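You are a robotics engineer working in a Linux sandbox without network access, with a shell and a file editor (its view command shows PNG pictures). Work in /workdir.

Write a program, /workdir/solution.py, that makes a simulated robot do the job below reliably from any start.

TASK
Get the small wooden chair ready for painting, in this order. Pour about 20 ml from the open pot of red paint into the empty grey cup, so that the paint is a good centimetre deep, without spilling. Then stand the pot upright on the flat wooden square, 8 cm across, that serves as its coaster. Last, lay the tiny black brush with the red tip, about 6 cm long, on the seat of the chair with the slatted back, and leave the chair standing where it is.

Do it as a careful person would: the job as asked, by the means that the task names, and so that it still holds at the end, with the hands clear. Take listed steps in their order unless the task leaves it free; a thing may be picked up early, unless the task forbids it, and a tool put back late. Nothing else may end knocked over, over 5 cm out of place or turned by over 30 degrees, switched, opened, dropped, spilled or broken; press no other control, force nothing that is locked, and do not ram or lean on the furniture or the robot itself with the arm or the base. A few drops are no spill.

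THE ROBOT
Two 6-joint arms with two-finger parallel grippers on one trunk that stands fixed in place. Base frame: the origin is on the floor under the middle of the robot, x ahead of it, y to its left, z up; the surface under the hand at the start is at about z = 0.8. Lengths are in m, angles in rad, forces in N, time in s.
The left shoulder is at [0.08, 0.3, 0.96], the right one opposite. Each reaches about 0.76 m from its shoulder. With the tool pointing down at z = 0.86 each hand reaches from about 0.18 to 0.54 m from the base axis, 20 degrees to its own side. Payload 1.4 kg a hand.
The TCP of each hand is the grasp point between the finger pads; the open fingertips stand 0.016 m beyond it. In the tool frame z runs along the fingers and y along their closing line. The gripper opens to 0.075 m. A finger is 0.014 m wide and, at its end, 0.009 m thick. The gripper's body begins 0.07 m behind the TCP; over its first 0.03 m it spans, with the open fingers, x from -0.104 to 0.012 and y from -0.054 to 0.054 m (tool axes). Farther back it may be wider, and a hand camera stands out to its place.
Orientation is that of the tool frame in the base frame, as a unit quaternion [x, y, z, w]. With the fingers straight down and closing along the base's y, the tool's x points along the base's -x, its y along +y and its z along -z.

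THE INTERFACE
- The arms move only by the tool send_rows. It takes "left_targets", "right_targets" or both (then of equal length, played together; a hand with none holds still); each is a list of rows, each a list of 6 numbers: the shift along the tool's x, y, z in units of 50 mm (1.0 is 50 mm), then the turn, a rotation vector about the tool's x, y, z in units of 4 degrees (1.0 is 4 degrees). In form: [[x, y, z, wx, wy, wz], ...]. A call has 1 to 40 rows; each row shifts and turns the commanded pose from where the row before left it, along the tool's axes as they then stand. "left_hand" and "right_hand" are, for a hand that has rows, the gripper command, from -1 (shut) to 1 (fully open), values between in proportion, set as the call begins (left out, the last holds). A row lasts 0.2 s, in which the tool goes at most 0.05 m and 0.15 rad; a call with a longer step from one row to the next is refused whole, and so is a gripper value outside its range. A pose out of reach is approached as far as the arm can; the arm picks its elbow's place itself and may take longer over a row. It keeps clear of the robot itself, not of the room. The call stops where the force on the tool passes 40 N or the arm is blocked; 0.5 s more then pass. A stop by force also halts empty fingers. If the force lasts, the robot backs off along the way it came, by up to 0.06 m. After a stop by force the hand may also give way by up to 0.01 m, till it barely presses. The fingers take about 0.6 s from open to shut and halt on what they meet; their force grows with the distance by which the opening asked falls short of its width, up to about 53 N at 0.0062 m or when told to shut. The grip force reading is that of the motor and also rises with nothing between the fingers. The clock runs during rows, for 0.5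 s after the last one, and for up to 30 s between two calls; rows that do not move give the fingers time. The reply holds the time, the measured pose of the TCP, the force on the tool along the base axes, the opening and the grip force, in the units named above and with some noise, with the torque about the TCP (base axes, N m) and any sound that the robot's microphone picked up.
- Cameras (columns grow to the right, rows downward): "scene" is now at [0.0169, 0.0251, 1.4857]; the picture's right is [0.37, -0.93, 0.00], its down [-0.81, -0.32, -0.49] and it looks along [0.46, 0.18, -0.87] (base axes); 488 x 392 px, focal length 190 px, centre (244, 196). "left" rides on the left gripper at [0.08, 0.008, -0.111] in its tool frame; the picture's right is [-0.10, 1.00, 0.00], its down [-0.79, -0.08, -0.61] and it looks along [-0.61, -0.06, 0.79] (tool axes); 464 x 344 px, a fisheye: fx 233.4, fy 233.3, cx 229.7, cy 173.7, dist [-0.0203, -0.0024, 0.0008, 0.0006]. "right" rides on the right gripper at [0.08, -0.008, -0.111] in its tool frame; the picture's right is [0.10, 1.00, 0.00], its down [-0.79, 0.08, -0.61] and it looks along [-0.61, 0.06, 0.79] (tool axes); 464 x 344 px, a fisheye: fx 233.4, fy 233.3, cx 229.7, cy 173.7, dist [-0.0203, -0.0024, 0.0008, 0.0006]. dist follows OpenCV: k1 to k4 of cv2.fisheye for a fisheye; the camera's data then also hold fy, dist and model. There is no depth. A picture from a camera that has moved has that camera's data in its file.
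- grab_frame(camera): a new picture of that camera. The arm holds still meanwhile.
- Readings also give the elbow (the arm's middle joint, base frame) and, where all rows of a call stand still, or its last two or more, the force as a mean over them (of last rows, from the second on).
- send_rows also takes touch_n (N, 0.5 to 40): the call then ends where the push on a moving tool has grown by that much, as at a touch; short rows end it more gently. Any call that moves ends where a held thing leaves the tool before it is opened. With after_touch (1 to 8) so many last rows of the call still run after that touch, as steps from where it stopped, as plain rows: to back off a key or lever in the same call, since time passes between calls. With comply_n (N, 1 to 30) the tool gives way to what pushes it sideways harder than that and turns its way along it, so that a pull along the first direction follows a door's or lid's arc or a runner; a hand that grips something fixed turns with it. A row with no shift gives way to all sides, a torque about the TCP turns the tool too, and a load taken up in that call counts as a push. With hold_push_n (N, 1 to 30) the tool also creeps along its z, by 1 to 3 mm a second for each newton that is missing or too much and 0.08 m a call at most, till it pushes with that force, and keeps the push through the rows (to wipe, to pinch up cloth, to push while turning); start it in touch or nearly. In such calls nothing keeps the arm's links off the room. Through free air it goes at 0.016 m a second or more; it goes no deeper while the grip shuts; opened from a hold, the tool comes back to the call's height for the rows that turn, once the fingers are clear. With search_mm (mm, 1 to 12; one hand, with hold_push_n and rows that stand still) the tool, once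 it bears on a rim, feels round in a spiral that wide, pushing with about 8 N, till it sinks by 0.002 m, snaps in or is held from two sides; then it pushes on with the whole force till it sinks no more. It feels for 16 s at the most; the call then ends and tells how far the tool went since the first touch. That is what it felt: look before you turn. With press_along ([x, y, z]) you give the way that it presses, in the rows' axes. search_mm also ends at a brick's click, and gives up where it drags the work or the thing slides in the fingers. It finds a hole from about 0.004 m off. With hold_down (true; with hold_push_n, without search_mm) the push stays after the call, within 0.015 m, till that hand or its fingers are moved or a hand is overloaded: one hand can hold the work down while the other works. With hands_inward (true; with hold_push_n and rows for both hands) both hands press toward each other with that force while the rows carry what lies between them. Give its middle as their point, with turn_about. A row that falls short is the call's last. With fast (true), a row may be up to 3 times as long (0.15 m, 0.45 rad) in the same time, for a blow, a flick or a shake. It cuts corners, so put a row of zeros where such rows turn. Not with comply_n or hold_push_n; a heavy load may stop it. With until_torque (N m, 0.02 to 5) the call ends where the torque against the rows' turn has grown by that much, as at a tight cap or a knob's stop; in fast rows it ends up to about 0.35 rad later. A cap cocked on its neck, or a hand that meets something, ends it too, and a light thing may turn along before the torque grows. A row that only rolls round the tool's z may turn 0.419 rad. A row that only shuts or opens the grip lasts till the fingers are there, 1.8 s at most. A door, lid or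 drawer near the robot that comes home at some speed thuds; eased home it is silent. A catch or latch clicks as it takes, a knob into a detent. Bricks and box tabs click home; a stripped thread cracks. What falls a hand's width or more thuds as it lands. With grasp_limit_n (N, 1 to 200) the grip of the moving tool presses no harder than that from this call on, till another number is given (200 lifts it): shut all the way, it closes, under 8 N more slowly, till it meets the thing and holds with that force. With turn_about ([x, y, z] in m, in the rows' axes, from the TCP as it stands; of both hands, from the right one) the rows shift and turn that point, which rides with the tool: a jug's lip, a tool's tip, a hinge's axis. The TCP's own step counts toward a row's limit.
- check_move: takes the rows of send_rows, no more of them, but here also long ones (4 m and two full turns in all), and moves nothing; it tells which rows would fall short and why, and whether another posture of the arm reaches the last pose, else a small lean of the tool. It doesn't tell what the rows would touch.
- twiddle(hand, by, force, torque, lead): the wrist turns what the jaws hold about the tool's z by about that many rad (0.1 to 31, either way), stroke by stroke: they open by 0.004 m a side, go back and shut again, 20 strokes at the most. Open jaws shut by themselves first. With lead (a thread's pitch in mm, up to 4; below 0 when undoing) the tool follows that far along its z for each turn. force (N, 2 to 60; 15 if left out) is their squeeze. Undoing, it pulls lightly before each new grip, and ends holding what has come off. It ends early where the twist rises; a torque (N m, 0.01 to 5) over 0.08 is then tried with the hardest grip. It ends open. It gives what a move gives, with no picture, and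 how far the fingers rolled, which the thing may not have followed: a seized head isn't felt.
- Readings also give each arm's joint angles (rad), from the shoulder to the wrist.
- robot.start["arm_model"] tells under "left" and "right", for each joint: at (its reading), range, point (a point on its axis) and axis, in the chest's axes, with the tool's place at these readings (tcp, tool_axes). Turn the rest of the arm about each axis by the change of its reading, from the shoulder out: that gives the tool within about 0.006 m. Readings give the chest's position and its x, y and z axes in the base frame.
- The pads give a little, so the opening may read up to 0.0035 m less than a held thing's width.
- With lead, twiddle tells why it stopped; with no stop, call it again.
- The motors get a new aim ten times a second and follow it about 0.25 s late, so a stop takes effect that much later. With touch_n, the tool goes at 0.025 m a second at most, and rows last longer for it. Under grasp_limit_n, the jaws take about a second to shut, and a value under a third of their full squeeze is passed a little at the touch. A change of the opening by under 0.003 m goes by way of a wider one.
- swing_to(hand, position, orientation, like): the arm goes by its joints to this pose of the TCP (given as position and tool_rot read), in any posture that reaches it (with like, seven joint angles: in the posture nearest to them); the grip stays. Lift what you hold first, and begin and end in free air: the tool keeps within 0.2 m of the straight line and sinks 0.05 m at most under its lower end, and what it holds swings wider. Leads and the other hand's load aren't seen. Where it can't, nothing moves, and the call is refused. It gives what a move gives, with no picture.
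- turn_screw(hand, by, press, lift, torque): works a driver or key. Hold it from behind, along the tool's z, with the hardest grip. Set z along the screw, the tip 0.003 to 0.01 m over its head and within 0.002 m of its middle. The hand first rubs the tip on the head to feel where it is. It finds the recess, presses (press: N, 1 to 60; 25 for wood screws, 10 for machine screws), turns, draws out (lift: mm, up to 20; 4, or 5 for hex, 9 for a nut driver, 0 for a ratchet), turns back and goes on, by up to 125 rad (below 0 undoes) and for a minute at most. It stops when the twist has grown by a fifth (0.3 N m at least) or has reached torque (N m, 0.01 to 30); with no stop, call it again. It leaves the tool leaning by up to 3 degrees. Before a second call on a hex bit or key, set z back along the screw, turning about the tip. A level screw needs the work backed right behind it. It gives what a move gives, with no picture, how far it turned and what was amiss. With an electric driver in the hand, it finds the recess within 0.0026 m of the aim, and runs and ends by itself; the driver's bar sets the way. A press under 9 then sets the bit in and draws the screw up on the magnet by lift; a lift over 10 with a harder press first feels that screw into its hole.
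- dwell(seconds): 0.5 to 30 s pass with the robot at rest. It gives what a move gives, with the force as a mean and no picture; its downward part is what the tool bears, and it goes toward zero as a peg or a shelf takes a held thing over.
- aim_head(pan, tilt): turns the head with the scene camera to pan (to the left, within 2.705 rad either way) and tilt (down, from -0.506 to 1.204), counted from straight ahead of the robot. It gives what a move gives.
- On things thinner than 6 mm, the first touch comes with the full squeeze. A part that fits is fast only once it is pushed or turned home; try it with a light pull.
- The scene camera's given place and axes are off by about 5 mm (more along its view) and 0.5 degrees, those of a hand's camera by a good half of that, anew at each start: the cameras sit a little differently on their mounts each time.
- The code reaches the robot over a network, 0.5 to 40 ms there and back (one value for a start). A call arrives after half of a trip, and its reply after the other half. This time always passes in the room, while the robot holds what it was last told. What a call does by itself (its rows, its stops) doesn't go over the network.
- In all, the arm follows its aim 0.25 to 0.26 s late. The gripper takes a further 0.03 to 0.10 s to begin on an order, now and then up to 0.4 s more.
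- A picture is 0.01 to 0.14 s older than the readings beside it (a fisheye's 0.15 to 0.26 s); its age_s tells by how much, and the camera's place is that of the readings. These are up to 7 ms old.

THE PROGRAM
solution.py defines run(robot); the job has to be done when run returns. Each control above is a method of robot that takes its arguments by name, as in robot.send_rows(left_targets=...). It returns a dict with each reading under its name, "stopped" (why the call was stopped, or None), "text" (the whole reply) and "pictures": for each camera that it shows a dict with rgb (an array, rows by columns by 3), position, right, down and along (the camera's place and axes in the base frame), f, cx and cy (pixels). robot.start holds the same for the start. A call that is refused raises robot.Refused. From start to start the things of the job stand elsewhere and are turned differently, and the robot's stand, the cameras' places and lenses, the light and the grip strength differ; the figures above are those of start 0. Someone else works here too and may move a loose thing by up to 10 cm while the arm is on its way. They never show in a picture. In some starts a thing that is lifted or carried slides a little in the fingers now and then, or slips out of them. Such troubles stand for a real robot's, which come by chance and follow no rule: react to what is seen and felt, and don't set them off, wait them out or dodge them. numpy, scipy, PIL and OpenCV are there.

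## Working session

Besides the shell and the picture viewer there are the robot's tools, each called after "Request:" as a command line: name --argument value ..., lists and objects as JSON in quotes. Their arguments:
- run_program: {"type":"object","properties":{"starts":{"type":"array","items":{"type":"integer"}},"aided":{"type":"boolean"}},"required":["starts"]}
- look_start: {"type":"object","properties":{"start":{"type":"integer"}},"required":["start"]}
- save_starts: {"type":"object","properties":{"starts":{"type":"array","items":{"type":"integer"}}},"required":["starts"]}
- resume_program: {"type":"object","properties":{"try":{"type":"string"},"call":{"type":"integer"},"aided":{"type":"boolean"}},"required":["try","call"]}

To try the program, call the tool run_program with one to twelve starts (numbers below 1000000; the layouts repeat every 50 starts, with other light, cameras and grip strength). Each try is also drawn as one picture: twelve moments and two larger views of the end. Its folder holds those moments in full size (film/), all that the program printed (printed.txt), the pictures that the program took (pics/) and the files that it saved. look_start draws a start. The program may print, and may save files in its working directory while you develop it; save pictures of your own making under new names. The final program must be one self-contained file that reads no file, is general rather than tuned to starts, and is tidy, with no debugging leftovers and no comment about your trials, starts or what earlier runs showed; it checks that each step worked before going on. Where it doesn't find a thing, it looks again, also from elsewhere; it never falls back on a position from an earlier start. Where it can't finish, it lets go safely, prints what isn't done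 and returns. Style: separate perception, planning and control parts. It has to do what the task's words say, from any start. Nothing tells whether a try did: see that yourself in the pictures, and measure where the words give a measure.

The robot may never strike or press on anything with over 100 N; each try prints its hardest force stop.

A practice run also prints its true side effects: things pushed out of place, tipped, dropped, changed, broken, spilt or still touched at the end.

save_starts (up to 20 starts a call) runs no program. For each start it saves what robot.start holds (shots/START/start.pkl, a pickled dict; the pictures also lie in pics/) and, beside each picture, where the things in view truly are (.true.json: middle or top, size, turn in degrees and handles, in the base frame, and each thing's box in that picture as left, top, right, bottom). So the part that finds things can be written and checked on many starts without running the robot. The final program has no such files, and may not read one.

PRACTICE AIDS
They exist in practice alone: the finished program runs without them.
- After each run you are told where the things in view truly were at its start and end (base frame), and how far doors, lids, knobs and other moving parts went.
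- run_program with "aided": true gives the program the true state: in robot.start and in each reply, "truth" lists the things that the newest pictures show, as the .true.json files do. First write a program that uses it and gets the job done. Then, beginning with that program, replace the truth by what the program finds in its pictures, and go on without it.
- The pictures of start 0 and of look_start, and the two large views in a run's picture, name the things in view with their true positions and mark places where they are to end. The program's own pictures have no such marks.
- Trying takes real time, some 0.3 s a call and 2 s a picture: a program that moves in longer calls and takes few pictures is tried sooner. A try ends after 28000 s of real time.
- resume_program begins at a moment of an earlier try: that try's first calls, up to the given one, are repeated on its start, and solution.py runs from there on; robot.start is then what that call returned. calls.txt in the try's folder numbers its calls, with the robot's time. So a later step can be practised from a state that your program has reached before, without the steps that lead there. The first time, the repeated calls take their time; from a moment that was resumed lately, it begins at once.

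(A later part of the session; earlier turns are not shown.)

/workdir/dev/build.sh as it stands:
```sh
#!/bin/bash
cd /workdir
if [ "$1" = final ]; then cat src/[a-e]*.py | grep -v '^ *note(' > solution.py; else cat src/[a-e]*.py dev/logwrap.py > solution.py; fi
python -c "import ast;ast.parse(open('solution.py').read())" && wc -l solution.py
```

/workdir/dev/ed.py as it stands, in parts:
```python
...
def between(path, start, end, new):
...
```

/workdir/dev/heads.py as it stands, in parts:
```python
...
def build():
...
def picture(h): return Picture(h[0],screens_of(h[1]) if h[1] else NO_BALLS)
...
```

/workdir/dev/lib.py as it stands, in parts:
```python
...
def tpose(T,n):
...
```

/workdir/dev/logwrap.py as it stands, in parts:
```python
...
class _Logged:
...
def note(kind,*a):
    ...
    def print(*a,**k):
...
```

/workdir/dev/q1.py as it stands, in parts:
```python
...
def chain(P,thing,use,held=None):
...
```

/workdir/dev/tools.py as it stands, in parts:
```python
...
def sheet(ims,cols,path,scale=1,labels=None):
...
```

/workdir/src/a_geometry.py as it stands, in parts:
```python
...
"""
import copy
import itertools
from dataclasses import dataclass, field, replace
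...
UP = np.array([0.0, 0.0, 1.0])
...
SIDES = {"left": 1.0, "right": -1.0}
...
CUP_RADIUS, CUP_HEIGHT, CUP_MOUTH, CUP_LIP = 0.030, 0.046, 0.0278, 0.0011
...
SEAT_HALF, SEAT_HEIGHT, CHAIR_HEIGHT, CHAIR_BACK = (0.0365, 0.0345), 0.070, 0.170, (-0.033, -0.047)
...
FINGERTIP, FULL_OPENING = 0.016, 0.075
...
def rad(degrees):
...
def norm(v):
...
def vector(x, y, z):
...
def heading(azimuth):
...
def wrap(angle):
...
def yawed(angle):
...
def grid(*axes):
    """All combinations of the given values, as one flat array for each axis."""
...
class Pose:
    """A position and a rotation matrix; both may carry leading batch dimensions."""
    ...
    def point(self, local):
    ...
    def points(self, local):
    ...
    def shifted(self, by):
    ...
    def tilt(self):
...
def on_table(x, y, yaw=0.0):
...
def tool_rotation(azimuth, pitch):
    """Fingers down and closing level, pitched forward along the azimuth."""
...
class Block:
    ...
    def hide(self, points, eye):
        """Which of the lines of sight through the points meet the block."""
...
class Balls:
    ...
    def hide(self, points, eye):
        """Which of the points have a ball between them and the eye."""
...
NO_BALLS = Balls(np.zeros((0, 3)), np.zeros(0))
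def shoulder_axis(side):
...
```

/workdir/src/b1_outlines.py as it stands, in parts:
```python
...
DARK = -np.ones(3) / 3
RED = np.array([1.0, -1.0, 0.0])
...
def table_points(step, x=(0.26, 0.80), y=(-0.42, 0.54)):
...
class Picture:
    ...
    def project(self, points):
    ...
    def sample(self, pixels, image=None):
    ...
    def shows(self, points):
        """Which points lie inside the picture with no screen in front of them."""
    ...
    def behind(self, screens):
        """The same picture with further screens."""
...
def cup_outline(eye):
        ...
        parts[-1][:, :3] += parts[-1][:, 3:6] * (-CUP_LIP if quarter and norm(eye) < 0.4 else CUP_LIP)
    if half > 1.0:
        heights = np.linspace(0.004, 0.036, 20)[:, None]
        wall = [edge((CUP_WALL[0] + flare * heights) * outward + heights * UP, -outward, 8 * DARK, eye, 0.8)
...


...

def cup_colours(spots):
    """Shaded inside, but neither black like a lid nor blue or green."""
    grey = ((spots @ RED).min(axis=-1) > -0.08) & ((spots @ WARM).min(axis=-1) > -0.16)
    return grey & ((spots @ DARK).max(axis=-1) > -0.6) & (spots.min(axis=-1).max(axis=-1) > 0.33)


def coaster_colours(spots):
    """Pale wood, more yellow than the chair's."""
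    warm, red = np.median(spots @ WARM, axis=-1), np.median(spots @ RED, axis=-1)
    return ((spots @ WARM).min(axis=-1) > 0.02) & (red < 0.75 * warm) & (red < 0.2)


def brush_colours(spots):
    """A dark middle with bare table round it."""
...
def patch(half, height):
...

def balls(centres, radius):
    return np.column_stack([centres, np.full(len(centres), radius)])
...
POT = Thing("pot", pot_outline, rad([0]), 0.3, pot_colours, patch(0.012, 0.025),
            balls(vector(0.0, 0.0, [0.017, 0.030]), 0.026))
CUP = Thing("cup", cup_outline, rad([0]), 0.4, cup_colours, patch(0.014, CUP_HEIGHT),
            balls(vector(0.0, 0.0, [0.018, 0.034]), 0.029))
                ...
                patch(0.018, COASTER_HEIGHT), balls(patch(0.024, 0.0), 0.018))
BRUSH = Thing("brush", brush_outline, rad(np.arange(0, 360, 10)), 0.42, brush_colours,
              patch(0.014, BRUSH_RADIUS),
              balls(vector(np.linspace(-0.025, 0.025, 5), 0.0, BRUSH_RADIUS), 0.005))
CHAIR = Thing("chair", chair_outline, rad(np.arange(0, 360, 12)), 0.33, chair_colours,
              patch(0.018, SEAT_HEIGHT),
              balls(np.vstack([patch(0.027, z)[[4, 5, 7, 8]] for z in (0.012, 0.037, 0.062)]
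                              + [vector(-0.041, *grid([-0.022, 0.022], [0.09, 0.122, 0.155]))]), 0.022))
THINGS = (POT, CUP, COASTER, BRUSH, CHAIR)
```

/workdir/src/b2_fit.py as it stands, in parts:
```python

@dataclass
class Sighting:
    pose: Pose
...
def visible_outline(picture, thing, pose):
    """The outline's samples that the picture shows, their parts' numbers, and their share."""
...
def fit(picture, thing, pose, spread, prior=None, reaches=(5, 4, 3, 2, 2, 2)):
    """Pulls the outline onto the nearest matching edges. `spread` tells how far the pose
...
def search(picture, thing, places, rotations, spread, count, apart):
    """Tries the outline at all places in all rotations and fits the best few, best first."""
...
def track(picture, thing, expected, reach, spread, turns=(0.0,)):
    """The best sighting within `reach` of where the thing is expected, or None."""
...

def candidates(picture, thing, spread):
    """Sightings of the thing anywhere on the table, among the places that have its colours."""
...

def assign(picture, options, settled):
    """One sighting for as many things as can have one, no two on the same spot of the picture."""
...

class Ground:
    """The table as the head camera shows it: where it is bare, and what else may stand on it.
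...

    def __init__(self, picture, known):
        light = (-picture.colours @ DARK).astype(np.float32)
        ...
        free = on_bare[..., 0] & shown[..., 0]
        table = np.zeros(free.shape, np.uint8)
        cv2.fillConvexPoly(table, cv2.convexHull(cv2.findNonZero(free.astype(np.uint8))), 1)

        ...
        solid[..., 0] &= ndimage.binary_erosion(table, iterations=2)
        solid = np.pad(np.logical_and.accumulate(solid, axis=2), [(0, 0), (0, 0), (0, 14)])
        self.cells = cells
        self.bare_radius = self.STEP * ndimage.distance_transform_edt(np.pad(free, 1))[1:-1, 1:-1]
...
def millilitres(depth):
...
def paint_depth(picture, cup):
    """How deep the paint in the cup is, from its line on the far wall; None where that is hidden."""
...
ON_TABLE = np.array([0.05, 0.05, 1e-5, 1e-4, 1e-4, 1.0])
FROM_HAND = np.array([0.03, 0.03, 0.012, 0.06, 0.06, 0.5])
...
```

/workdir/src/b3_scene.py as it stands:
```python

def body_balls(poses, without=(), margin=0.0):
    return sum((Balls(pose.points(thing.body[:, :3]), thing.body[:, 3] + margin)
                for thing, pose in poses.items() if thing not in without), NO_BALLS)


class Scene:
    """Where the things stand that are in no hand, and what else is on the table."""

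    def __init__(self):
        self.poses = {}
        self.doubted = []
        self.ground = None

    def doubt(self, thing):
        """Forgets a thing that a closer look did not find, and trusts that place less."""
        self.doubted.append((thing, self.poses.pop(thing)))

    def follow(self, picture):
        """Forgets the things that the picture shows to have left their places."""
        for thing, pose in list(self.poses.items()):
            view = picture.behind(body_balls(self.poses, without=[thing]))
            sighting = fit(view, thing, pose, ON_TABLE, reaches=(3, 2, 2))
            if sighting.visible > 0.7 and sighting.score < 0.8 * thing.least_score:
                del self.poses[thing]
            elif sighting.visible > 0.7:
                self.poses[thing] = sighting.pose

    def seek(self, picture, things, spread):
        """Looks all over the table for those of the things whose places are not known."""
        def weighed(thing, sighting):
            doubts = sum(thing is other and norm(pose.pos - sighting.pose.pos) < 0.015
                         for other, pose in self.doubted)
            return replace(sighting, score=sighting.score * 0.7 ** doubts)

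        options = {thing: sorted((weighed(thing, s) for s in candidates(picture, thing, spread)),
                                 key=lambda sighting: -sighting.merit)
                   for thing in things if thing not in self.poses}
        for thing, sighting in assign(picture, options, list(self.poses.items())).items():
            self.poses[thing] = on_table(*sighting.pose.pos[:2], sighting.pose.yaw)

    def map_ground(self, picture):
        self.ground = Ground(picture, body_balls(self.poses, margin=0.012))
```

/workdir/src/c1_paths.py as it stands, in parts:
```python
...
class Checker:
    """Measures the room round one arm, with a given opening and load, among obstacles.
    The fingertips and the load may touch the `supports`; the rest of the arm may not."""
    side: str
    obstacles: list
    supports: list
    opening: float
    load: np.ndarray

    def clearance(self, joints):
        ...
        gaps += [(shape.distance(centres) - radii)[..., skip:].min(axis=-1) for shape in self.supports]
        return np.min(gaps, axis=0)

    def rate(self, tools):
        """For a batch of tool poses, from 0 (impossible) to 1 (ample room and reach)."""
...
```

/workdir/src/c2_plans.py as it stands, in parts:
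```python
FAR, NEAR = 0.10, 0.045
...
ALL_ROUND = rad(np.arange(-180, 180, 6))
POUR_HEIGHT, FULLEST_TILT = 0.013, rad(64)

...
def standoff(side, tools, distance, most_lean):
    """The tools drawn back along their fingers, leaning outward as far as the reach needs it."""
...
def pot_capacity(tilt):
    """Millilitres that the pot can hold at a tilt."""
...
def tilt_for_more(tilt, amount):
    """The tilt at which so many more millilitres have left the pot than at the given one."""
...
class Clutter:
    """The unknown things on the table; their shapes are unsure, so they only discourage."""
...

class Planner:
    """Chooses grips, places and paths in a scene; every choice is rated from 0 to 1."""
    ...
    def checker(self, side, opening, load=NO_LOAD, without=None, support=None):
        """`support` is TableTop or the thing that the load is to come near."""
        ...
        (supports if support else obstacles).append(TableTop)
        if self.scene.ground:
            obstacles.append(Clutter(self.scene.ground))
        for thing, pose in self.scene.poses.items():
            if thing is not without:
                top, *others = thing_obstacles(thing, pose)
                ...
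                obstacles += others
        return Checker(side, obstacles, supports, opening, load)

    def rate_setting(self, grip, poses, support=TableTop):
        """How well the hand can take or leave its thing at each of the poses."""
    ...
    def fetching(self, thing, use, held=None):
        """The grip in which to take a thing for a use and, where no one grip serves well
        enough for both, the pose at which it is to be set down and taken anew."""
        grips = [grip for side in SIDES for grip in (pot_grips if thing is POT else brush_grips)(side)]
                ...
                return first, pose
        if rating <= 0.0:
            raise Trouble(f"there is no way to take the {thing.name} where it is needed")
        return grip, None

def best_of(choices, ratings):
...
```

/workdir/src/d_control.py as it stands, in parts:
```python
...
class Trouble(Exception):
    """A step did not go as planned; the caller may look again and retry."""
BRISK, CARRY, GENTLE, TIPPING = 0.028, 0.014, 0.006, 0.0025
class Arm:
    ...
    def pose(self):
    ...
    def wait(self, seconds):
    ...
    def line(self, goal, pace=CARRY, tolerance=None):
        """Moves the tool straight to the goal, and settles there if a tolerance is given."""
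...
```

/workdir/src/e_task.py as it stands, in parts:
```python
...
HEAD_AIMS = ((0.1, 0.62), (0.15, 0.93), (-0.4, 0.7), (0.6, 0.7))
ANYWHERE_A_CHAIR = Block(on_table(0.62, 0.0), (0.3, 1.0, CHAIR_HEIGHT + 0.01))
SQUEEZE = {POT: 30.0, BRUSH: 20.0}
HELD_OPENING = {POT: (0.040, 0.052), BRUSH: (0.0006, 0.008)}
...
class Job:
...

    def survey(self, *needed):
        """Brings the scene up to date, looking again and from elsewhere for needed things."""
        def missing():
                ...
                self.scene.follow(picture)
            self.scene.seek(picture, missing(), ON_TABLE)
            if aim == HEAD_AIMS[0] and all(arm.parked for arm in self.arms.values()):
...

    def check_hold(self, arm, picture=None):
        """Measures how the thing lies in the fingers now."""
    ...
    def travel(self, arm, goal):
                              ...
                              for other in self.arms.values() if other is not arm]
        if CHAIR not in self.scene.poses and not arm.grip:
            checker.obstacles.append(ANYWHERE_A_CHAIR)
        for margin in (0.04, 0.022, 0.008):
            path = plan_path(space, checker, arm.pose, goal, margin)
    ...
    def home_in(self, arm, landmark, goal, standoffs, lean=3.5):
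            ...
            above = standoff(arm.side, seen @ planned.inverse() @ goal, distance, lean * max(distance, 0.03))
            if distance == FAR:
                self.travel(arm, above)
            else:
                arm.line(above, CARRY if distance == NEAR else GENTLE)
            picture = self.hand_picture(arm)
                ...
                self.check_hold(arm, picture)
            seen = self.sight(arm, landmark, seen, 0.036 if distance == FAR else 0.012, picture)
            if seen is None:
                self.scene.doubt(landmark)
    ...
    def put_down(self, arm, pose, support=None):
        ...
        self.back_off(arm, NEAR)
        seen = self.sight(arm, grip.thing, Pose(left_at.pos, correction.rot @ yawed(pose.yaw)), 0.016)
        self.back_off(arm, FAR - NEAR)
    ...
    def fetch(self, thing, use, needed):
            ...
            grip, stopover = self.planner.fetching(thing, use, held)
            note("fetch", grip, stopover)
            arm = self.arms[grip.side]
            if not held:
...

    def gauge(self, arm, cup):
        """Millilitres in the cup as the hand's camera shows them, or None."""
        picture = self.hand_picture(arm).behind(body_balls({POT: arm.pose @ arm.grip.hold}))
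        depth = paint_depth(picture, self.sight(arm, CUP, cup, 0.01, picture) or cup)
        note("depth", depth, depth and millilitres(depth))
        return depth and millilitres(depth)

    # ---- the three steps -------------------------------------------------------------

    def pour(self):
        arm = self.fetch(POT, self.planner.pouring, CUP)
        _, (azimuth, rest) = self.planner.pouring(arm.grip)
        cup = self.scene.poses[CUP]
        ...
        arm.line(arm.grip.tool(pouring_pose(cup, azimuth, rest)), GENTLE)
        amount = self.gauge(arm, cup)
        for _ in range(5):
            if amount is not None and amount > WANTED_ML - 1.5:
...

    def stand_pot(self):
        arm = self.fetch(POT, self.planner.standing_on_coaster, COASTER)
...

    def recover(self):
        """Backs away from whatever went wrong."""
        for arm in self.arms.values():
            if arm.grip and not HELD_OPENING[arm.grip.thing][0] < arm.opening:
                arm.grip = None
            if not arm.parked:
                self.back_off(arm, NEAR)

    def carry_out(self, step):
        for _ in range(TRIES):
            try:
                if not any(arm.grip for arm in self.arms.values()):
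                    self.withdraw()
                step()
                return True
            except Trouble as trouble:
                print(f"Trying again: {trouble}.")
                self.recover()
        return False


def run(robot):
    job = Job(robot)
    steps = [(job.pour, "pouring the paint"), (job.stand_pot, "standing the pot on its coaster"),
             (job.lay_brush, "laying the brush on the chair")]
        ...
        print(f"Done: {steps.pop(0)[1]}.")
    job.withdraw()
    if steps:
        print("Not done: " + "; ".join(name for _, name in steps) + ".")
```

```bash
cd /workdir; python - <<'EOF'
from dev.ed import *
between('b1_outlines.py','def cup_colours','def coaster_colours','''def cup_colours(spots):
    """Grey all over, unlike the lids with their coloured dabs, and shaded inside."""
    vivid = np.ptp(spots, axis=-1) / (spots.max(axis=-1) + 0.25)
    return (vivid.max(axis=-1) < 0.2) & used_cup_colours(spots)


def used_cup_colours(spots):
    light = -spots @ DARK
    tinted = (spots @ RED).min(axis=-1) < -0.08
    return ~tinted & (light.min(axis=-1) < 0.7) & (np.percentile(light, 85, axis=-1) > 0.27)


''')
sub('b1_outlines.py','''def balls(centres, radius):''','''def disc(radius, height, count=40):
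    index = np.arange(count)
    return radius * np.sqrt(index / count)[:, None] * heading(2.4 * index) + height * UP


def balls(centres, radius):''')
sub('b1_outlines.py','cup_colours, patch(0.014, CUP_HEIGHT),','cup_colours, disc(0.022, CUP_HEIGHT),')
between('b2_fit.py','def candidates','def assign','''def has_colours(picture, thing, places, test):
    return test(picture.sample(picture.project(places[..., None, :] + thing.spots)))


def candidates(picture, thing, spread, test):
    """Sightings of the thing anywhere on the table, among the places whose colours pass the test."""
    places = table_points(0.004)
    places = places[picture.shows(places + thing.middle)]
    places = places[has_colours(picture, thing, places, test)]
    found = search(picture, thing, places, yawed(thing.yaws), spread, 8, 0.015) if len(places) else []
    near = vector([0, -1, 1, 0, 0], [0, 0, 0, -1, 1], 0) * 0.002
    return [s for s in found if s.merit > thing.least_score
            and has_colours(picture, thing, s.pose.pos + near, test).any()]


''')
sub('b3_scene.py','candidates(picture, thing, spread))','candidates(picture, thing, spread, self.tests[thing]))')
sub('b3_scene.py','        self.doubted = []\n','        self.tests = {thing: thing.colours for thing in THINGS}\n        self.doubted = []\n')
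EOF
cat > dev/p1.py <<'EOF'
from dev.heads import *
from multiprocessing import Pool
H=build(); WHICH=[MODELS[n] for n in sys.argv[1].split(',')] if len(sys.argv)>1 and sys.argv[1]!='all' else THINGS
def test(k):
    h=H[k]; P=picture(h); T=h[2]; out={}
    for t in WHICH:
        tp=tpose(T,t.name)
        if tp is None: continue
        vis=visible_outline(P,t,tp)[2]
        if vis<.9: continue
        old=t.least_score; t.least_score=.1; C=candidates(P,t,ON_TABLE,t.colours); t.least_score=old
        ok=lambda x:norm(x.pose.pos-tp.pos)<.028 and (t not in(CHAIR,BRUSH) or abs(wrap(x.pose.yaw-tp.yaw))<.4)
        good=[x for x in C if ok(x)]; bad=[x for x in C if not ok(x)]
        out[t.name]=(max([x.merit for x in good]+[0]),max([x.merit for x in bad]+[0]),bad and np.round([*bad[0].pose.pos[:2],np.degrees(wrap(bad[0].pose.yaw-tp.yaw))],2))
    return k,out
if __name__=='__main__':
    keys=[k for k in H if len(sys.argv)<3 or k[0] in sys.argv[2]]
    with Pool(2) as p: res=p.map(test,keys,1)
    for t in WHICH:
        v=[(k,)+o[t.name] for k,o in res if t.name in o]; g=np.array([x[1] for x in v]); b=np.array([x[2] for x in v])
        print(t.name,len(v),'true pct',np.percentile(g,[0,10,50]),'rival pct',np.percentile(b,[50,90,100]),'least',t.least_score)
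        for x in v:
            if x[1]<max(x[2]+.1,t.least_score+.03): print('   ',x[0],'%.2f %.2f'%x[1:3],x[3])
EOF
export OMP_NUM_THREADS=1 OPENBLAS_NUM_THREADS=1; time python -m dev.p1
```

```text
pot 37 true pct [0.398 0.454 0.508] rival pct [0.177 0.208 0.22 ] least 0.3
cup 37 true pct [0.525 0.546 0.697] rival pct [0.538 0.615 0.715] least 0.4
    D2 0.55 0.50 [  0.51   0.32 -86.17]
    D5 0.54 0.62 [ 0.52  0.24 -0.37]
    D7 0.56 0.57 [  0.56   0.05 154.03]
    D8 0.55 0.47 [ 0.44  0.02 22.78]
    D10 0.56 0.62 [   0.45    0.35 -109.51]
    S2 0.59 0.60 [  0.44  -0.05 -99.03]
    S5 0.64 0.68 [0.52 0.25 7.46]
    S12 0.56 0.52 [   0.53    0.24 -174.3 ]
    S17 0.66 0.58 [   0.62    0.01 -169.05]
    009_start12 0.54 0.48 [  0.64   0.39 171.37]
    009_start13 0.55 0.51 [ 0.51  0.24 68.89]
    009_start16 0.55 0.53 [ 0.69  0.33 56.53]
    009_start19 0.55 0.59 [ 0.67  0.17 13.73]
coaster 32 true pct [0.415 0.804 0.919] rival pct [0.    0.614 0.697] least 0.35
brush 35 true pct [0.349 0.518 0.623] rival pct [0.488 0.603 0.643] least 0.42
    D0 0.65 0.59 [ 0.54  0.46 16.34]
    D1 0.56 0.49 [  0.56   0.19 172.58]
    D3 0.62 0.52 [   0.59    0.27 -156.24]
    D8 0.44 0.61 [   0.6     0.41 -138.79]
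    S1 0.52 0.55 [  0.78   0.26 -12.46]
    S4 0.53 0.47 [  0.78   0.32 138.64]
    S9 0.65 0.56 [  0.41   0.18 162.21]
    S10 0.55 0.46 [  0.77   0.27 118.86]
    S12 0.35 0.27 [ 0.63 -0.05 76.95]
    S14 0.52 0.54 [  0.62   0.26 -81.38]
    S16 0.62 0.56 [ 0.8   0.26 67.41]
    009_start12 0.36 0.33 [ 0.63 -0.05 74.39]
chair 23 true pct [0.42  0.485 0.613] rival pct [0.472 0.578 0.636] least 0.33
    D1 0.42 0.39 [  0.57   0.17 -92.55]
    D2 0.61 0.51 [  0.5    0.39 -79.33]
    D3 0.59 0.51 [ 0.6   0.24 87.44]
    D5 0.59 0.58 [   0.4     0.19 -177.08]
    D10 0.47 0.41 [  0.53  -0.25 -89.09]
    S5 0.59 0.55 [   0.4     0.19 -176.81]
    S14 0.57 0.50 [  0.61   0.22 -74.32]
real	2m26.813s
user	4m27.087s
sys	0m7.814s
```

```bash
cd /workdir; python - <<'EOF'
from dev.ed import *
sub('b1_outlines.py','''    if half > 1.0:
        heights''','''    if half > 1.0 and norm(eye) < 0.4:
        heights''')
sub('b1_outlines.py','''(vivid.max(axis=-1) < 0.2) & used_cup_colours(spots)''','''(vivid.max(axis=-1) < 0.2) & (np.median(vivid, axis=-1) < 0.11) & used_cup_colours(spots)''')
sub('b1_outlines.py','''    return ~tinted & (light.min(axis=-1) < 0.7) & (np.percentile(light, 85, axis=-1) > 0.27)''','''    darkest, lighter = np.percentile(light, [0, 85], axis=-1)
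    return ~tinted & (darkest < 0.6 * lighter + 0.1) & (lighter > 0.27)''')
between('b2_fit.py','def assign','class Ground','''def body_balls(poses, without=(), margin=0.0):
    return sum((Balls(pose.points(thing.body[:, :3]), thing.body[:, 3] + margin)
                for thing, pose in poses.items() if thing not in without), NO_BALLS)


def assign(eye, options, settled):
    """The best sighting for as many things as can have one, with no thing inside or behind another."""
    def apart(one, other):
        middle, body = one[1].point(one[0].middle), body_balls(dict([other]))
        return body.distance(middle) > 0 and (other[0] is BRUSH or not body.hide(middle, eye))

    def worth(choice):
        chosen = [(thing, s) for thing, s in zip(options, choice) if s]
        placed = [(thing, s.pose) for thing, s in chosen]
        pairs = itertools.chain(itertools.permutations(placed, 2), itertools.product(placed, settled))
        return sum(s.merit for _, s in chosen) if all(apart(*pair) for pair in pairs) else -1.0

    best = max(itertools.product(*[found[:4] + [None] for found in options.values()]), key=worth)
    return {thing: s for thing, s in zip(options, best) if s}


''')
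between('b3_scene.py','def body_balls','class Scene','')
between('b3_scene.py','    def __init__','    def map_ground','''    def __init__(self):
        self.poses = {}
        self.usual_scores = dict.fromkeys(THINGS, 0.0)
        self.tests = {thing: thing.colours for thing in THINGS}
        self.doubted = []
        self.ground = None

    def doubt(self, thing):
        """Forgets a thing that a closer look did not find, and trusts that place less."""
        self.doubted.append((thing, self.poses.pop(thing)))

    def follow(self, picture):
        """Forgets the things that the picture shows to have left their places."""
        for thing, pose in list(self.poses.items()):
            view = picture.behind(body_balls(self.poses, without=[thing]))
            sighting = fit(view, thing, pose, ON_TABLE, reaches=(3, 2, 2))
            if sighting.visible < 0.7 or not self.usual_scores[thing]:
                continue
            if sighting.score > 0.6 * self.usual_scores[thing]:
                self.poses[thing] = sighting.pose
            else:
                del self.poses[thing]

    def credit(self, thing, pose):
        """How likely a place is: things for the job are within reach, and not where they were missed."""
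        doubts = sum(thing is other and norm(place.pos - pose.pos) < 0.02 for other, place in self.doubted)
        distance = min(norm((pose.pos - shoulder_axis(side))[:2]) for side in SIDES)
        return 0.6 ** doubts * np.interp(distance, [0.66, 0.78], [1.0, 0.6])

    def seek(self, picture, things, from_head):
        """Looks all over the table for the things."""
        options = {}
        for thing in things:
            found = candidates(picture, thing, ON_TABLE if from_head else FROM_HAND, self.tests[thing])
            found = [replace(s, score=s.score * self.credit(thing, s.pose)) for s in found]
            options[thing] = sorted((s for s in found if s.merit > thing.least_score), key=lambda s: -s.merit)
        for thing, sighting in assign(picture.camera.pos, options, list(self.poses.items())).items():
            self.poses[thing] = on_table(*sighting.pose.pos[:2], sighting.pose.yaw)
            self.usual_scores[thing] = sighting.score if from_head else 0.0

''')
sub('b2_fit.py','''    return [s for s in found if s.merit > thing.least_score
            and has_colours(picture, thing, s.pose.pos + near, test).any()]''','''    return [s for s in found if has_colours(picture, thing, s.pose.pos + near, test).any()]''')
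sub('e_task.py','self.scene.seek(picture, missing(), ON_TABLE)','self.scene.seek(picture, missing(), from_head=True)')
EOF
cat > dev/p1.py <<'EOF'
from dev.heads import *
import dev.lib as lib
from multiprocessing import Pool
H=build(); WHICH=[MODELS[n] for n in sys.argv[1].split(',')] if len(sys.argv)>1 and sys.argv[1]!='all' else THINGS
def test(k):
    h=H[k]; P=picture(h); T=h[2]; out={}; sc=Scene()
    TP={t:tpose(T,t.name) for t in THINGS if tpose(T,t.name) is not None}
    for t in WHICH:
        tp=TP.get(t)
        if tp is None or visible_outline(P,t,tp)[2]<.9: continue
        C=candidates(P,t,ON_TABLE,t.colours); C=[replace(s,score=s.score*sc.credit(t,s.pose)) for s in C]
        ok=lambda x:norm(x.pose.pos-tp.pos)<.028 and (t is not CHAIR or abs(wrap(x.pose.yaw-tp.yaw))<.4)
        good=[x for x in C if ok(x)]; bad=[x for x in C if not ok(x) and assign(P.camera.pos,{t:[x]},[(a,b) for a,b in TP.items() if a is not t])]
        bad.sort(key=lambda x:-x.merit)
        out[t.name]=(max([x.merit for x in good]+[0]),max([x.merit for x in bad]+[0]),bad and np.round([*bad[0].pose.pos[:2],np.degrees(wrap(bad[0].pose.yaw-tp.yaw))],2))
    return k,out
if __name__=='__main__':
    keys=[k for k in H if len(sys.argv)<3 or k[0] in sys.argv[2]]
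    with Pool(2) as p: res=p.map(test,keys,1)
    for t in WHICH:
        v=[(k,)+o[t.name] for k,o in res if t.name in o]; g=np.array([x[1] for x in v]); b=np.array([x[2] for x in v])
        print(t.name,len(v),'true pct',np.percentile(g,[0,10,50]),'rival pct',np.percentile(b,[50,90,100]),'least',t.least_score)
        for x in v:
            if x[1]<max(x[2]+.1,t.least_score+.03): print('   ',x[0],'%.2f %.2f'%x[1:3],x[3])
EOF
cat > dev/g1.py <<'EOF'
from dev.heads import *
H=build(); ims=[]; keys=[k for k in H if k[0]=='0'][-int(sys.argv[1]):]+['D2','D5']
for k in keys:
    h=H[k]; P=picture(h); sc=Scene()
    for t in THINGS:
        tp=tpose(h[2],t.name)
        if tp is not None: sc.poses[t]=fit(P,t,tp,ON_TABLE).pose
    sc.map_ground(P); G=sc.ground
    top=(P.sample(P.project(G.cells),h[0]['rgb'])).astype(np.uint8); hh=(G.field==0).sum(-1)
    top[hh>0]=np.c_[hh[hh>0]*23,0*hh[hh>0],255-hh[hh>0]*23]; top[G.bare_radius>=.045]=(0,200,0)
    ims.append(cv2.resize(top[::-1,::-1],None,fx=3,fy=3,interpolation=0))
sheet(ims,4,'pics/a.png',labels=keys)
EOF
export OMP_NUM_THREADS=1 OPENBLAS_NUM_THREADS=1; time python -m dev.p1 cup,brush; python -m dev.g1 6
```

```text
cup 37 true pct [0.5   0.534 0.81 ] rival pct [0.548 0.666 0.816] least 0.4
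    D1 0.55 0.48 [ 0.44  0.07 96.71]
    D2 0.50 0.55 [   0.43   -0.05 -125.77]
    D3 0.85 0.82 [  0.44   0.06 -45.58]
    D5 0.50 0.52 [ 0.3   0.52 34.35]
    D7 0.50 0.50 [   0.54    0.37 -172.79]
    S2 0.56 0.68 [  0.43  -0.05 -98.26]
    S8 0.54 0.59 [ 0.46 -0.01 44.24]
    S12 0.56 0.60 [  0.46  -0.07 156.27]
    S17 0.70 0.62 [   0.63   -0.03 -170.55]
    009_start13 0.55 0.46 [ 0.73  0.33 70.02]
    009_start16 0.53 0.54 [ 0.69  0.33 56.56]
brush 35 true pct [0.349 0.518 0.623] rival pct [0.386 0.45  0.466] least 0.42
    D8 0.44 0.27 [ 0.7   0.12 78.55]
    S1 0.52 0.43 [  0.78   0.26 -12.46]
    S12 0.35 0.27 [ 0.63 -0.05 76.95]
    009_start12 0.36 0.33 [ 0.63 -0.05 74.39]
real	0m50.882s
user	1m33.408s
sys	0m4.797s
```

View /workdir/pics/a.png

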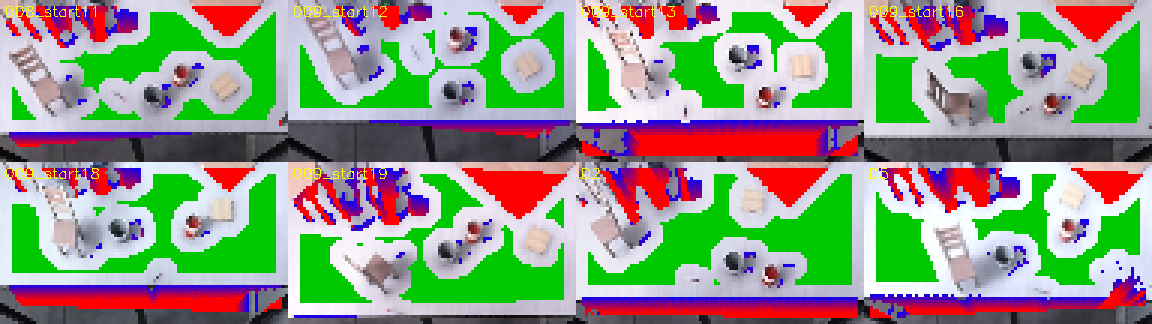

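```bash
cd /workdir; python - <<'EOF'
from dev.ed import *
sub('b1_outlines.py','''    if half > 1.0 and norm(eye) < 0.4:
        heights''','''    if norm(eye) > 0.4:
        return [parts[0], np.vstack(parts[1:])]
    if half > 1.0:
        heights''')
sub('b1_outlines.py','(darkest < 0.6 * lighter + 0.1) & (lighter > 0.27)','(darkest < 0.38) & (lighter > 0.27)')
sub('b2_fit.py','''        table = np.zeros(free.shape, np.uint8)
''','''        patches = ndimage.label(free)[0]
        free = patches == np.argmax(np.bincount(patches[free]))
        table = np.zeros(free.shape, np.uint8)
''')
sub('b2_fit.py','''        solid = np.pad(np.logical_and.accumulate(solid, axis=2), [(0, 0), (0, 0), (0, 14)])
''','''        solid = np.logical_and.accumulate(solid, axis=2)
        solid = np.pad(solid & solid[..., [2]], [(0, 0), (0, 0), (0, 20)])
''')
between('c2_plans.py','@dataclass\nclass Clutter','class Planner','')
sub('c2_plans.py','''        if self.scene.ground:
            obstacles.append(Clutter(self.scene.ground))
''','')
sub('c2_plans.py','return Checker(side, obstacles, supports, opening, load)','return Checker(side, obstacles, supports, self.scene.ground, opening, load)')
sub('c1_paths.py','''    The fingertips and the load may touch the `supports`; the rest of the arm may not."""''','''    The fingertips and the load may touch the `supports`; the rest of the arm may not.
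    The shape of the `clutter` is only a guess, so it makes the room scant but never nil."""''')
sub('c1_paths.py','''    supports: list
''','''    supports: list
    clutter: Ground
''')
sub('c1_paths.py','''        return np.min(gaps, axis=0)''','''        if self.clutter:
            gaps.append(np.maximum((self.clutter.distance(centres) - radii).min(axis=-1) + 0.005, 0.009))
        return np.min(gaps, axis=0)''')
EOF
export OMP_NUM_THREADS=1 OPENBLAS_NUM_THREADS=1; time python -m dev.p1 cup; python -m dev.g1 6
```

```text
cup 37 true pct [0.664 0.789 0.894] rival pct [0.605 0.705 0.788] least 0.4
    D1 0.66 0.64 [ 0.44  0.07 97.1 ]
real	0m14.774s
user	0m25.252s
sys	0m2.393s
```

View /workdir/pics/a.png

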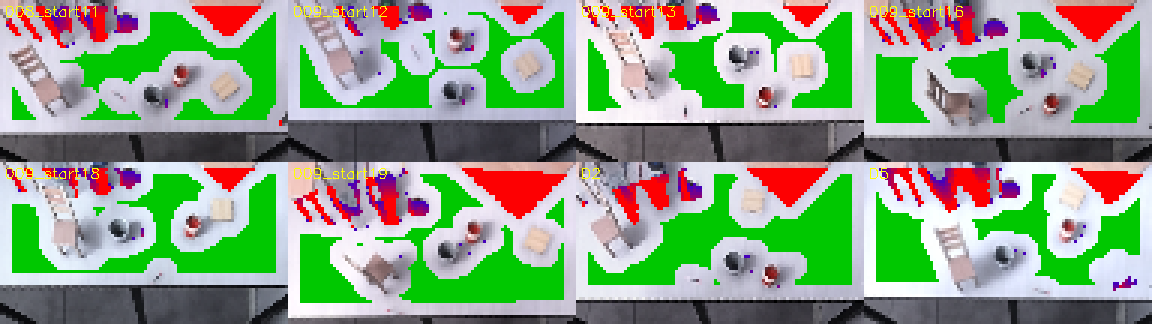

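```bash
cd /workdir; python - <<'EOF'
from dev.ed import *
between('b2_fit.py','        patches = ndimage.label','        self.cells = cells','''        patches = ndimage.label(free)[0]
        free = patches == np.argmax(np.bincount(patches[free]))

        eye = picture.camera.pos
        solid = np.logical_and.accumulate(~on_bare & shown & ~known.hide(2 * voxels - eye, eye), axis=2)
        beyond_front_edge = np.logical_or.accumulate(free, axis=0)
        standing = ndimage.binary_opening(solid[..., 1] & beyond_front_edge, np.ones((2, 2)))
        solid = np.pad(solid & standing[..., None], [(0, 0), (0, 0), (0, 20)])
''')
sub('b1_outlines.py','rad(np.arange(0, 360, 10)), 0.42, brush_colours','rad(np.arange(0, 360, 10)), 0.47, brush_colours')
sub('c2_plans.py','''        for thing, pose in self.scene.poses.items():
            if thing is not without:''','''        if CHAIR not in self.scene.poses:
            obstacles.append(ANYWHERE_A_CHAIR)
        for thing, pose in self.scene.poses.items():
            if thing is not without:''')
sub('c2_plans.py','POUR_HEIGHT, FULL','ANYWHERE_A_CHAIR = Block(on_table(0.62, 0.0), (0.3, 1.0, CHAIR_HEIGHT + 0.01))\nPOUR_HEIGHT, FULL')
sub('c2_plans.py','''    def rate_setting(self''','''    def vantage(self, side, spot):
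        """The best rating and tool pose for a look down at a spot of the table."""
        azimuths, pitches = grid(ALL_ROUND, rad([0, 10, 20, 30, 40]))
        rot = tool_rotation(azimuths, pitches)
        tools = Pose(on_table(*spot).pos - 0.24 * rot[..., 2], rot)
        return best_of(tools, self.checker(side, FULL_OPENING).rate(tools) * np.cos(pitches) ** 4)

    def rate_setting(self''')
sub('c2_plans.py','''        if rating <= 0.0:
            raise Trouble(f"there is no way to take the {thing.name} where it is needed")
        return grip, None''','''        return grip if rating > 0.0 else None, None''')
sub('c2_plans.py','''enough for both, the pose at which it is to be set down and taken anew."""''','''enough for both, the pose at which it is to be set down and taken anew; else None."""''')
sub('e_task.py','ANYWHERE_A_CHAIR = Block(on_table(0.62, 0.0), (0.3, 1.0, CHAIR_HEIGHT + 0.01))\n','SEARCH_SPOTS = ((0.52, 0.15), (0.38, 0.15), (0.5, -0.15), (0.45, 0.36), (0.62, 0.25), (0.62, 0.0))\n')
sub('e_task.py','''        if CHAIR not in self.scene.poses and not arm.grip:
            checker.obstacles.append(ANYWHERE_A_CHAIR)
''','')
between('e_task.py','    def survey','    def check_hold','''    def views(self):
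        """Ever more searching looks at the table: each a picture and whether it is the head's."""
        for aim in HEAD_AIMS[:1] + HEAD_AIMS:
            picture = self.head_picture(aim)
            yield picture, True
            self.withdraw()
        for spot in SEARCH_SPOTS:
            rating, tool, side = max(((*self.planner.vantage(side, spot), side) for side in SIDES),
                                     key=lambda option: option[0])
            if rating > 0.2:
                self.travel(self.arms[side], tool)
                picture = self.hand_picture(self.arms[side])
                self.withdraw()
                yield picture, False

    def survey(self, *needed):
        """Brings the scene up to date, looking again and from elsewhere for the needed things."""
        for number, (picture, from_head) in enumerate(self.views()):
            if number < 2:
                self.scene.follow(picture)
            known = list(self.scene.poses) + [arm.grip.thing for arm in self.arms.values() if arm.grip]
            self.scene.seek(picture, [thing for thing in THINGS if thing not in known], from_head)
            if number < 2 and all(arm.parked for arm in self.arms.values()):
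                self.scene.map_ground(picture)
            note("scene", self.scene.poses)
            missing = [thing.name for thing in (*needed, CHAIR) if thing not in known + list(self.scene.poses)]
            if not missing:
                return
        raise Trouble(f"the {missing[0]} is nowhere to be seen")

    def sight(self, arm, thing, expected, reach, picture, turns=(0.0,)):
        """The thing's pose as this arm's readings would have it, or None if it is not there."""
        shift = expected.pos - self.scene.poses[thing].pos
        others = {other: pose.shifted(shift) for other, pose in self.scene.poses.items()
                  if other is not thing and pose.pos[2] > self.scene.poses[thing].pos[2] - 0.004}
        if arm.grip:
            others[arm.grip.thing] = arm.pose @ arm.grip.hold
        sighting = track(picture.behind(body_balls(others)), thing, expected, reach, FROM_HAND, turns)
        note("sight", thing, expected, sighting, arm)
        return sighting and sighting.pose

    def recognise(self, arm, thing, picture):
        """The first close look at a thing: it must be the right one, and stand as was planned for."""
        planned = self.scene.poses[thing]
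        turns = {BRUSH: [0, -12, 12, 180], CHAIR: [0, -12, 12, 90, 180, 270]}.get(thing, [0])
        seen = self.sight(arm, thing, planned, 0.036, picture, rad(turns))
        if seen is None or norm(seen.pos - planned.pos) > 0.042:
            return None
        if thing is CUP and not has_colours(picture, CUP, seen.pos, self.scene.tests[CUP]):
            return None
        if abs(wrap(seen.yaw - planned.yaw)) > rad(25):
            self.scene.poses[thing] = Pose(planned.pos, yawed(seen.yaw))
            self.scene.usual_scores[thing] = 0.0
            raise Trouble(f"the {thing.name} is turned otherwise than it seemed")
        return seen

''')
sub('e_task.py','''            if distance == FAR:
                self.travel(arm, above)
            else:
                arm.line(above, CARRY if distance == NEAR else GENTLE)''','''            if distance == standoffs[0]:
                self.travel(arm, above)
            else:
                arm.line(above, CARRY if distance >= NEAR else GENTLE)''')
sub('e_task.py','''            seen = self.sight(arm, landmark, seen, 0.036 if distance == FAR else 0.012, picture)
''','''            if distance == standoffs[0]:
                seen = self.recognise(arm, landmark, picture)
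            else:
                seen = self.sight(arm, landmark, seen, 0.012, picture)
''')
sub('e_task.py','''        seen = self.sight(arm, grip.thing, Pose(left_at.pos, correction.rot @ yawed(pose.yaw)), 0.016)''','''        expected = Pose(left_at.pos, correction.rot @ yawed(pose.yaw))
        seen = self.sight(arm, grip.thing, expected, 0.016, self.hand_picture(arm))''')
sub('e_task.py','''            note("fetch", grip, stopover)
''','''            if grip is None:
                for doubtful in [needed] if held else [needed, thing]:
                    self.scene.doubt(doubtful)
                raise Trouble(f"there is no way to bring the {thing.name} to the {needed.name}")
            note("fetch", grip, stopover)
''')
between('e_task.py','        amount = self.gauge(arm, cup)\n        for _ in range(5)','    def stand_pot','''        self.scene.tests[CUP] = used_cup_colours
        for _ in range(4):
            amount = self.gauge(arm, cup)
            if amount > WANTED_ML - 1.5 or self.most_tilt > FULLEST_TILT:
                break
            more = WANTED_ML - amount if self.most_tilt > FIRST_DROP_TILT else 0.65 * WANTED_ML
            goal = tilt_for_more(max(self.most_tilt, FIRST_DROP_TILT), more)
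            cup = self.tip(arm, cup, azimuth, min(goal, FULLEST_TILT + rad(3)))
            arm.wait(5.0)
            cup = self.tip(arm, cup, azimuth, rest)
            arm.wait(4.0)
        arm.wait(20.0)
        arm.line(standoff(arm.side, arm.pose, NEAR, 0.0), GENTLE)

''')
between('e_task.py','    def gauge','    # ---- the three','''    def gauge(self, arm, cup):
        """Millilitres in the cup: from the paint's depth or, where that is hidden, from the tilt."""
        if self.most_tilt < FIRST_DROP_TILT:
            return 0.0
        reckoned = pot_capacity(FIRST_DROP_TILT) - pot_capacity(self.most_tilt)
        picture = self.hand_picture(arm)
        cup = self.sight(arm, CUP, cup, 0.008, picture)
        depth = cup and paint_depth(picture.behind(body_balls({POT: arm.pose @ arm.grip.hold})), cup)
        note("depth", np.degrees(self.most_tilt), reckoned, depth and millilitres(depth))
        return reckoned if depth is None else millilitres(depth)

''')
sub('c2_plans.py','POUR_HEIGHT, FULLEST_TILT = 0.013, rad(64)','POUR_HEIGHT, FIRST_DROP_TILT, FULLEST_TILT = 0.013, rad(41), rad(64)')
between('e_task.py','    def recover','def run','''    def recover(self):
        """Backs away from whatever went wrong."""
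        for arm in self.arms.values():
            if arm.grip and arm.opening < HELD_OPENING[arm.grip.thing][0]:
                arm.grip = None
            if not arm.parked:
                with contextlib.suppress(Trouble):
                    self.back_off(arm, NEAR)

    def carry_out(self, step):
        """Tries a step till it has worked or the tries are used up."""
        for _ in range(TRIES):
            try:
                if not any(arm.grip for arm in self.arms.values()):
                    self.withdraw()
                step()
                return True
            except Trouble as trouble:
                print(f"Trying again: {trouble}.")
                self.recover()
        return False


''')
sub('e_task.py','    job.withdraw()\n','    job.carry_out(job.withdraw)\n')
sub('a_geometry.py','import copy\n','import contextlib\nimport copy\n')
EOF
python -m dev.g1 6; dev/build.sh
```

```text
1749 solution.py
```

Request:
run_program --starts '[12,13,16,18,19]' --aided true

```text
start 12: the program ran to its end; ended at 370 s after 156 calls; force stops 0; side effects: none; picture: runs/010_start12/film.png
truly, at the start (base frame, m): pot of red paint middle [0.633, -0.021, 0.823], turned -120.0 degrees; paint mixing cup middle [0.46, -0.007, 0.823], turned -167.0 degrees; seat blank middle [0.567, -0.256, 0.804], turned -148.0 degrees; stubby brush middle [0.61, 0.112, 0.802], turned 28.0 degrees; small wooden chair middle [0.544, 0.333, 0.885], turned 111.0 degrees; rinsing glass middle [0.715, 0.305, 0.846], turned 180.0 degrees; lid of the green paint middle [0.72, 0.195, 0.845], turned 180.0 degrees; pot of green paint middle [0.72, 0.195, 0.823], turned 180.0 degrees; model table middle [0.76, 0.425, 0.85], turned 172.0 degrees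; lid of the red paint middle [0.75, 0.1, 0.806], turned -180.0 degrees; lid of the blue paint middle [0.8, 0.195, 0.845], turned 180.0 degrees; pot of blue paint middle [0.8, 0.195, 0.823], turned 180.0 degrees
truly, at the end (base frame, m): pot of red paint middle [0.568, -0.252, 0.832], turned 42.0 degrees; paint mixing cup middle [0.46, -0.007, 0.823], turned -167.0 degrees; seat blank middle [0.567, -0.256, 0.804], turned -149.0 degrees; stubby brush middle [0.523, 0.328, 0.873], turned -75.0 degrees; small wooden chair middle [0.544, 0.333, 0.885], turned 111.0 degrees
truly, parts that move: teach arm hand turns from 0 (shut) to 110 (open) degrees: 0 at the start, 0 to 0 on the way, 0 at the end; teach arm fore link turns from 0 (shut) to 100 (open) degrees: 0 at the start, 0 to 0 on the way, 0 at the end; teach arm upper link turns from 0 (shut) to 60 (open) degrees: -0 at the start, -0 to -0 on the way, -0 at the end

start 13: the program ran to its end; ended at 160 s after 76 calls; force stops 0; side effects: none; picture: runs/010_start13/film.png
truly, at the start (base frame, m): pot of red paint middle [0.453, -0.091, 0.823], turned -33.0 degrees; paint mixing cup middle [0.576, -0.003, 0.823], turned -65.0 degrees; seat blank middle [0.567, -0.215, 0.804], turned 6.0 degrees; stubby brush middle [0.428, 0.171, 0.802], turned 172.0 degrees; small wooden chair middle [0.509, 0.312, 0.885], turned 89.0 degrees; rinsing glass middle [0.715, 0.305, 0.846], turned 180.0 degrees; lid of the green paint middle [0.72, 0.195, 0.845], turned 180.0 degrees; pot of green paint middle [0.72, 0.195, 0.823], turned 180.0 degrees; model table middle [0.76, 0.425, 0.85], turned 172.0 degrees; lid of the red paint middle [0.75, 0.1, 0.806], turned -180.0 degrees;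 lid of the blue paint middle [0.8, 0.195, 0.845], turned 180.0 degrees; pot of blue paint middle [0.8, 0.195, 0.823], turned 180.0 degrees
truly, at the end (base frame, m): pot of red paint middle [0.441, -0.011, 0.823], turned 23.0 degrees; paint mixing cup middle [0.573, 0.013, 0.823], turned -70.0 degrees; seat blank middle [0.567, -0.215, 0.804], turned 6.0 degrees; stubby brush middle [0.428, 0.171, 0.802], turned 172.0 degrees; small wooden chair middle [0.509, 0.312, 0.885], turned 89.0 degrees
truly, parts that move: teach arm fore link turns from 0 (shut) to 100 (open) degrees: 0 at the start, 0 to 0 on the way, 0 at the end; teach arm hand turns from 0 (shut) to 110 (open) degrees: 0 at the start, 0 to 0 on the way, 0 at the end; teach arm upper link turns from 0 (shut) to 60 (open) degrees: -0 at the start, -0 to -0 on the way, -0 at the end
[35] Trying again: the right arm stopped: stopped in row 21 (right hand): the arm was blocked; the commanded pose is now the measured one.
[39] Trying again: the cup is not where it was expected.
[41] Trying again: there is no way to bring the pot to the cup.
[45] Trying again: the right arm cannot go straight to [ 0.568 -0.005  0.914].
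[51] Trying again: the right arm cannot go straight to [0.597 0.015 0.878].
[55] Trying again: the right arm cannot go straight to [ 0.568 -0.005  0.914].
[76] Not done: pouring the paint; standing the pot on its coaster; laying the brush on the chair.

start 16: the program ran to its end; ended at 267 s after 117 calls; force stops 0; side effects: none; picture: runs/010_start16/film.png
truly, at the start (base frame, m): pot of red paint middle [0.432, -0.087, 0.823], turned 6.0 degrees; paint mixing cup middle [0.556, -0.021, 0.823], turned -55.0 degrees; seat blank middle [0.538, -0.187, 0.804], turned 61.0 degrees; stubby brush middle [0.424, -0.003, 0.802], turned -62.0 degrees; small wooden chair middle [0.409, 0.211, 0.885], turned 179.0 degrees; rinsing glass middle [0.665, 0.305, 0.846], turned 180.0 degrees; lid of the green paint middle [0.67, 0.195, 0.845], turned 180.0 degrees; pot of green paint middle [0.67, 0.195, 0.823], turned 180.0 degrees; model table middle [0.71, 0.425, 0.85], turned 172.0 degrees; lid of the blue paint middle [0.75, 0.195, 0.845], turned 180.0 degrees; pot of blue paint middle [0.75, 0.195, 0.823], turned 180.0 degrees; lid of the red paint middle [0.7, 0.1, 0.806], turned -180.0 degrees; red art brush middle [0.825, 0.265, 0.805], turned 3.0 degrees; blue art brush middle [0.83, 0.305, 0.805], turned -3.0 degrees; beeswax block middle [0.675, 0.64, 0.811], turned -85.0 degrees; model stool middle [0.88, 0.39, 0.837], turned -168.0 degrees
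truly, at the end (base frame, m): pot of red paint middle [0.543, -0.185, 0.832], turned -170.0 degrees; paint mixing cup middle [0.556, -0.021, 0.823], turned -55.0 degrees; seat blank middle [0.538, -0.187, 0.804], turned 61.0 degrees; stubby brush middle [0.404, 0.189, 0.873], turned -29.0 degrees; small wooden chair middle [0.406, 0.205, 0.885], turned 179.0 degrees
truly, parts that move: teach arm fore link turns from 0 (shut) to 100 (open) degrees: 0 at the start, 0 to 0 on the way, 0 at the end; teach arm upper link turns from 0 (shut) to 60 (open) degrees: -0 at the start, -0 to -0 on the way, -0 at the end; teach arm hand turns from 0 (shut) to 110 (open) degrees: 0 at the start, 0 to 0 on the way, 0 at the end

start 18: the program ran to its end; ended at 403 s after 189 calls; force stops 0; side effects: none; picture: runs/010_start18/film.png
truly, at the start (base frame, m): pot of red paint middle [0.568, -0.108, 0.823], turned -56.0 degrees; paint mixing cup middle [0.55, 0.128, 0.823], turned -81.0 degrees; seat blank middle [0.638, -0.21, 0.804], turned 0.0 degrees; stubby brush middle [0.412, 0.008, 0.802], turned -38.0 degrees; small wooden chair middle [0.527, 0.285, 0.885], turned 84.0 degrees; rinsing glass middle [0.715, 0.305, 0.846], turned 180.0 degrees; lid of the green paint middle [0.72, 0.195, 0.845], turned 180.0 degrees; pot of green paint middle [0.72, 0.195, 0.823], turned 180.0 degrees; model table middle [0.76, 0.425, 0.85], turned 172.0 degrees; lid of the red paint middle [0.75, 0.1, 0.806], turned -180.0 degrees; lid of the blue paint middle [0.8, 0.195, 0.845], turned 180.0 degrees; pot of blue paint middle [0.8, 0.195, 0.823], turned 180.0 degrees
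truly, at the end (base frame, m): pot of red paint middle [0.632, -0.209, 0.832], turned 49.0 degrees; paint mixing cup middle [0.55, 0.128, 0.823], turned -81.0 degrees; seat blank middle [0.638, -0.21, 0.804], turned 0.0 degrees; stubby brush middle [0.502, 0.284, 0.873], turned 64.0 degrees; small wooden chair middle [0.525, 0.285, 0.885], turned 83.0 degrees
truly, parts that move: teach arm hand turns from 0 (shut) to 110 (open) degrees: 0 at the start, 0 to 0 on the way, 0 at the end; teach arm fore link turns from 0 (shut) to 100 (open) degrees: 0 at the start, 0 to 0 on the way, 0 at the end; teach arm upper link turns from 0 (shut) to 60 (open) degrees: -0 at the start, -0 to -0 on the way, -0 at the end

start 19: the program ran to its end; ended at 478 s after 229 calls; force stops 0; side effects: none; picture: runs/010_start19/film.png
truly, at the start (base frame, m): pot of red paint middle [0.546, -0.081, 0.823], turned 70.0 degrees; paint mixing cup middle [0.477, 0.004, 0.823], turned -25.0 degrees; seat blank middle [0.532, -0.293, 0.804], turned -114.0 degrees; stubby brush middle [0.302, 0.18, 0.802], turned 80.0 degrees; small wooden chair middle [0.401, 0.22, 0.885], turned -127.0 degrees; rinsing glass middle [0.615, 0.305, 0.846], turned 180.0 degrees; lid of the green paint middle [0.62, 0.195, 0.845], turned 180.0 degrees; pot of green paint middle [0.62, 0.195, 0.823], turned 180.0 degrees; model table middle [0.66, 0.425, 0.85], turned 172.0 degrees; lid of the blue paint middle [0.7, 0.195, 0.845], turned 180.0 degrees; pot of blue paint middle [0.7, 0.195, 0.823], turned 180.0 degrees; lid of the red paint middle [0.65, 0.1, 0.806], turned -180.0 degrees; red art brush middle [0.775, 0.265, 0.805], turned 3.0 degrees; blue art brush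 middle [0.78, 0.305, 0.805], turned -3.0 degrees; model stool middle [0.83, 0.39, 0.837], turned -168.0 degrees; beeswax block middle [0.625, 0.64, 0.811], turned -85.0 degrees
truly, at the end (base frame, m): pot of red paint middle [0.533, -0.289, 0.832], turned 50.0 degrees; paint mixing cup middle [0.477, 0.004, 0.823], turned -25.0 degrees; seat blank middle [0.532, -0.293, 0.804], turned -114.0 degrees; stubby brush middle [0.419, 0.206, 0.873], turned 71.0 degrees; small wooden chair middle [0.405, 0.219, 0.885], turned -127.0 degrees
truly, parts that move: teach arm fore link turns from 0 (shut) to 100 (open) degrees: 0 at the start, 0 to 0 on the way, 0 at the end; teach arm hand turns from 0 (shut) to 110 (open) degrees: 0 at the start, 0 to 0 on the way, 0 at the end; teach arm upper link turns from 0 (shut) to 60 (open) degrees: -0 at the start, -0 to -0 on the way, -0 at the end; teach arm swivel turns from 0 (shut) to -45 (open) degrees: -0 at the start, -0 to -0 on the way, -0 at the end
[107] Trying again: the pot is not where it was put down.
[125] Trying again: the pot is not where it was expected.
[144] Trying again: the pot is not where it was expected.
```

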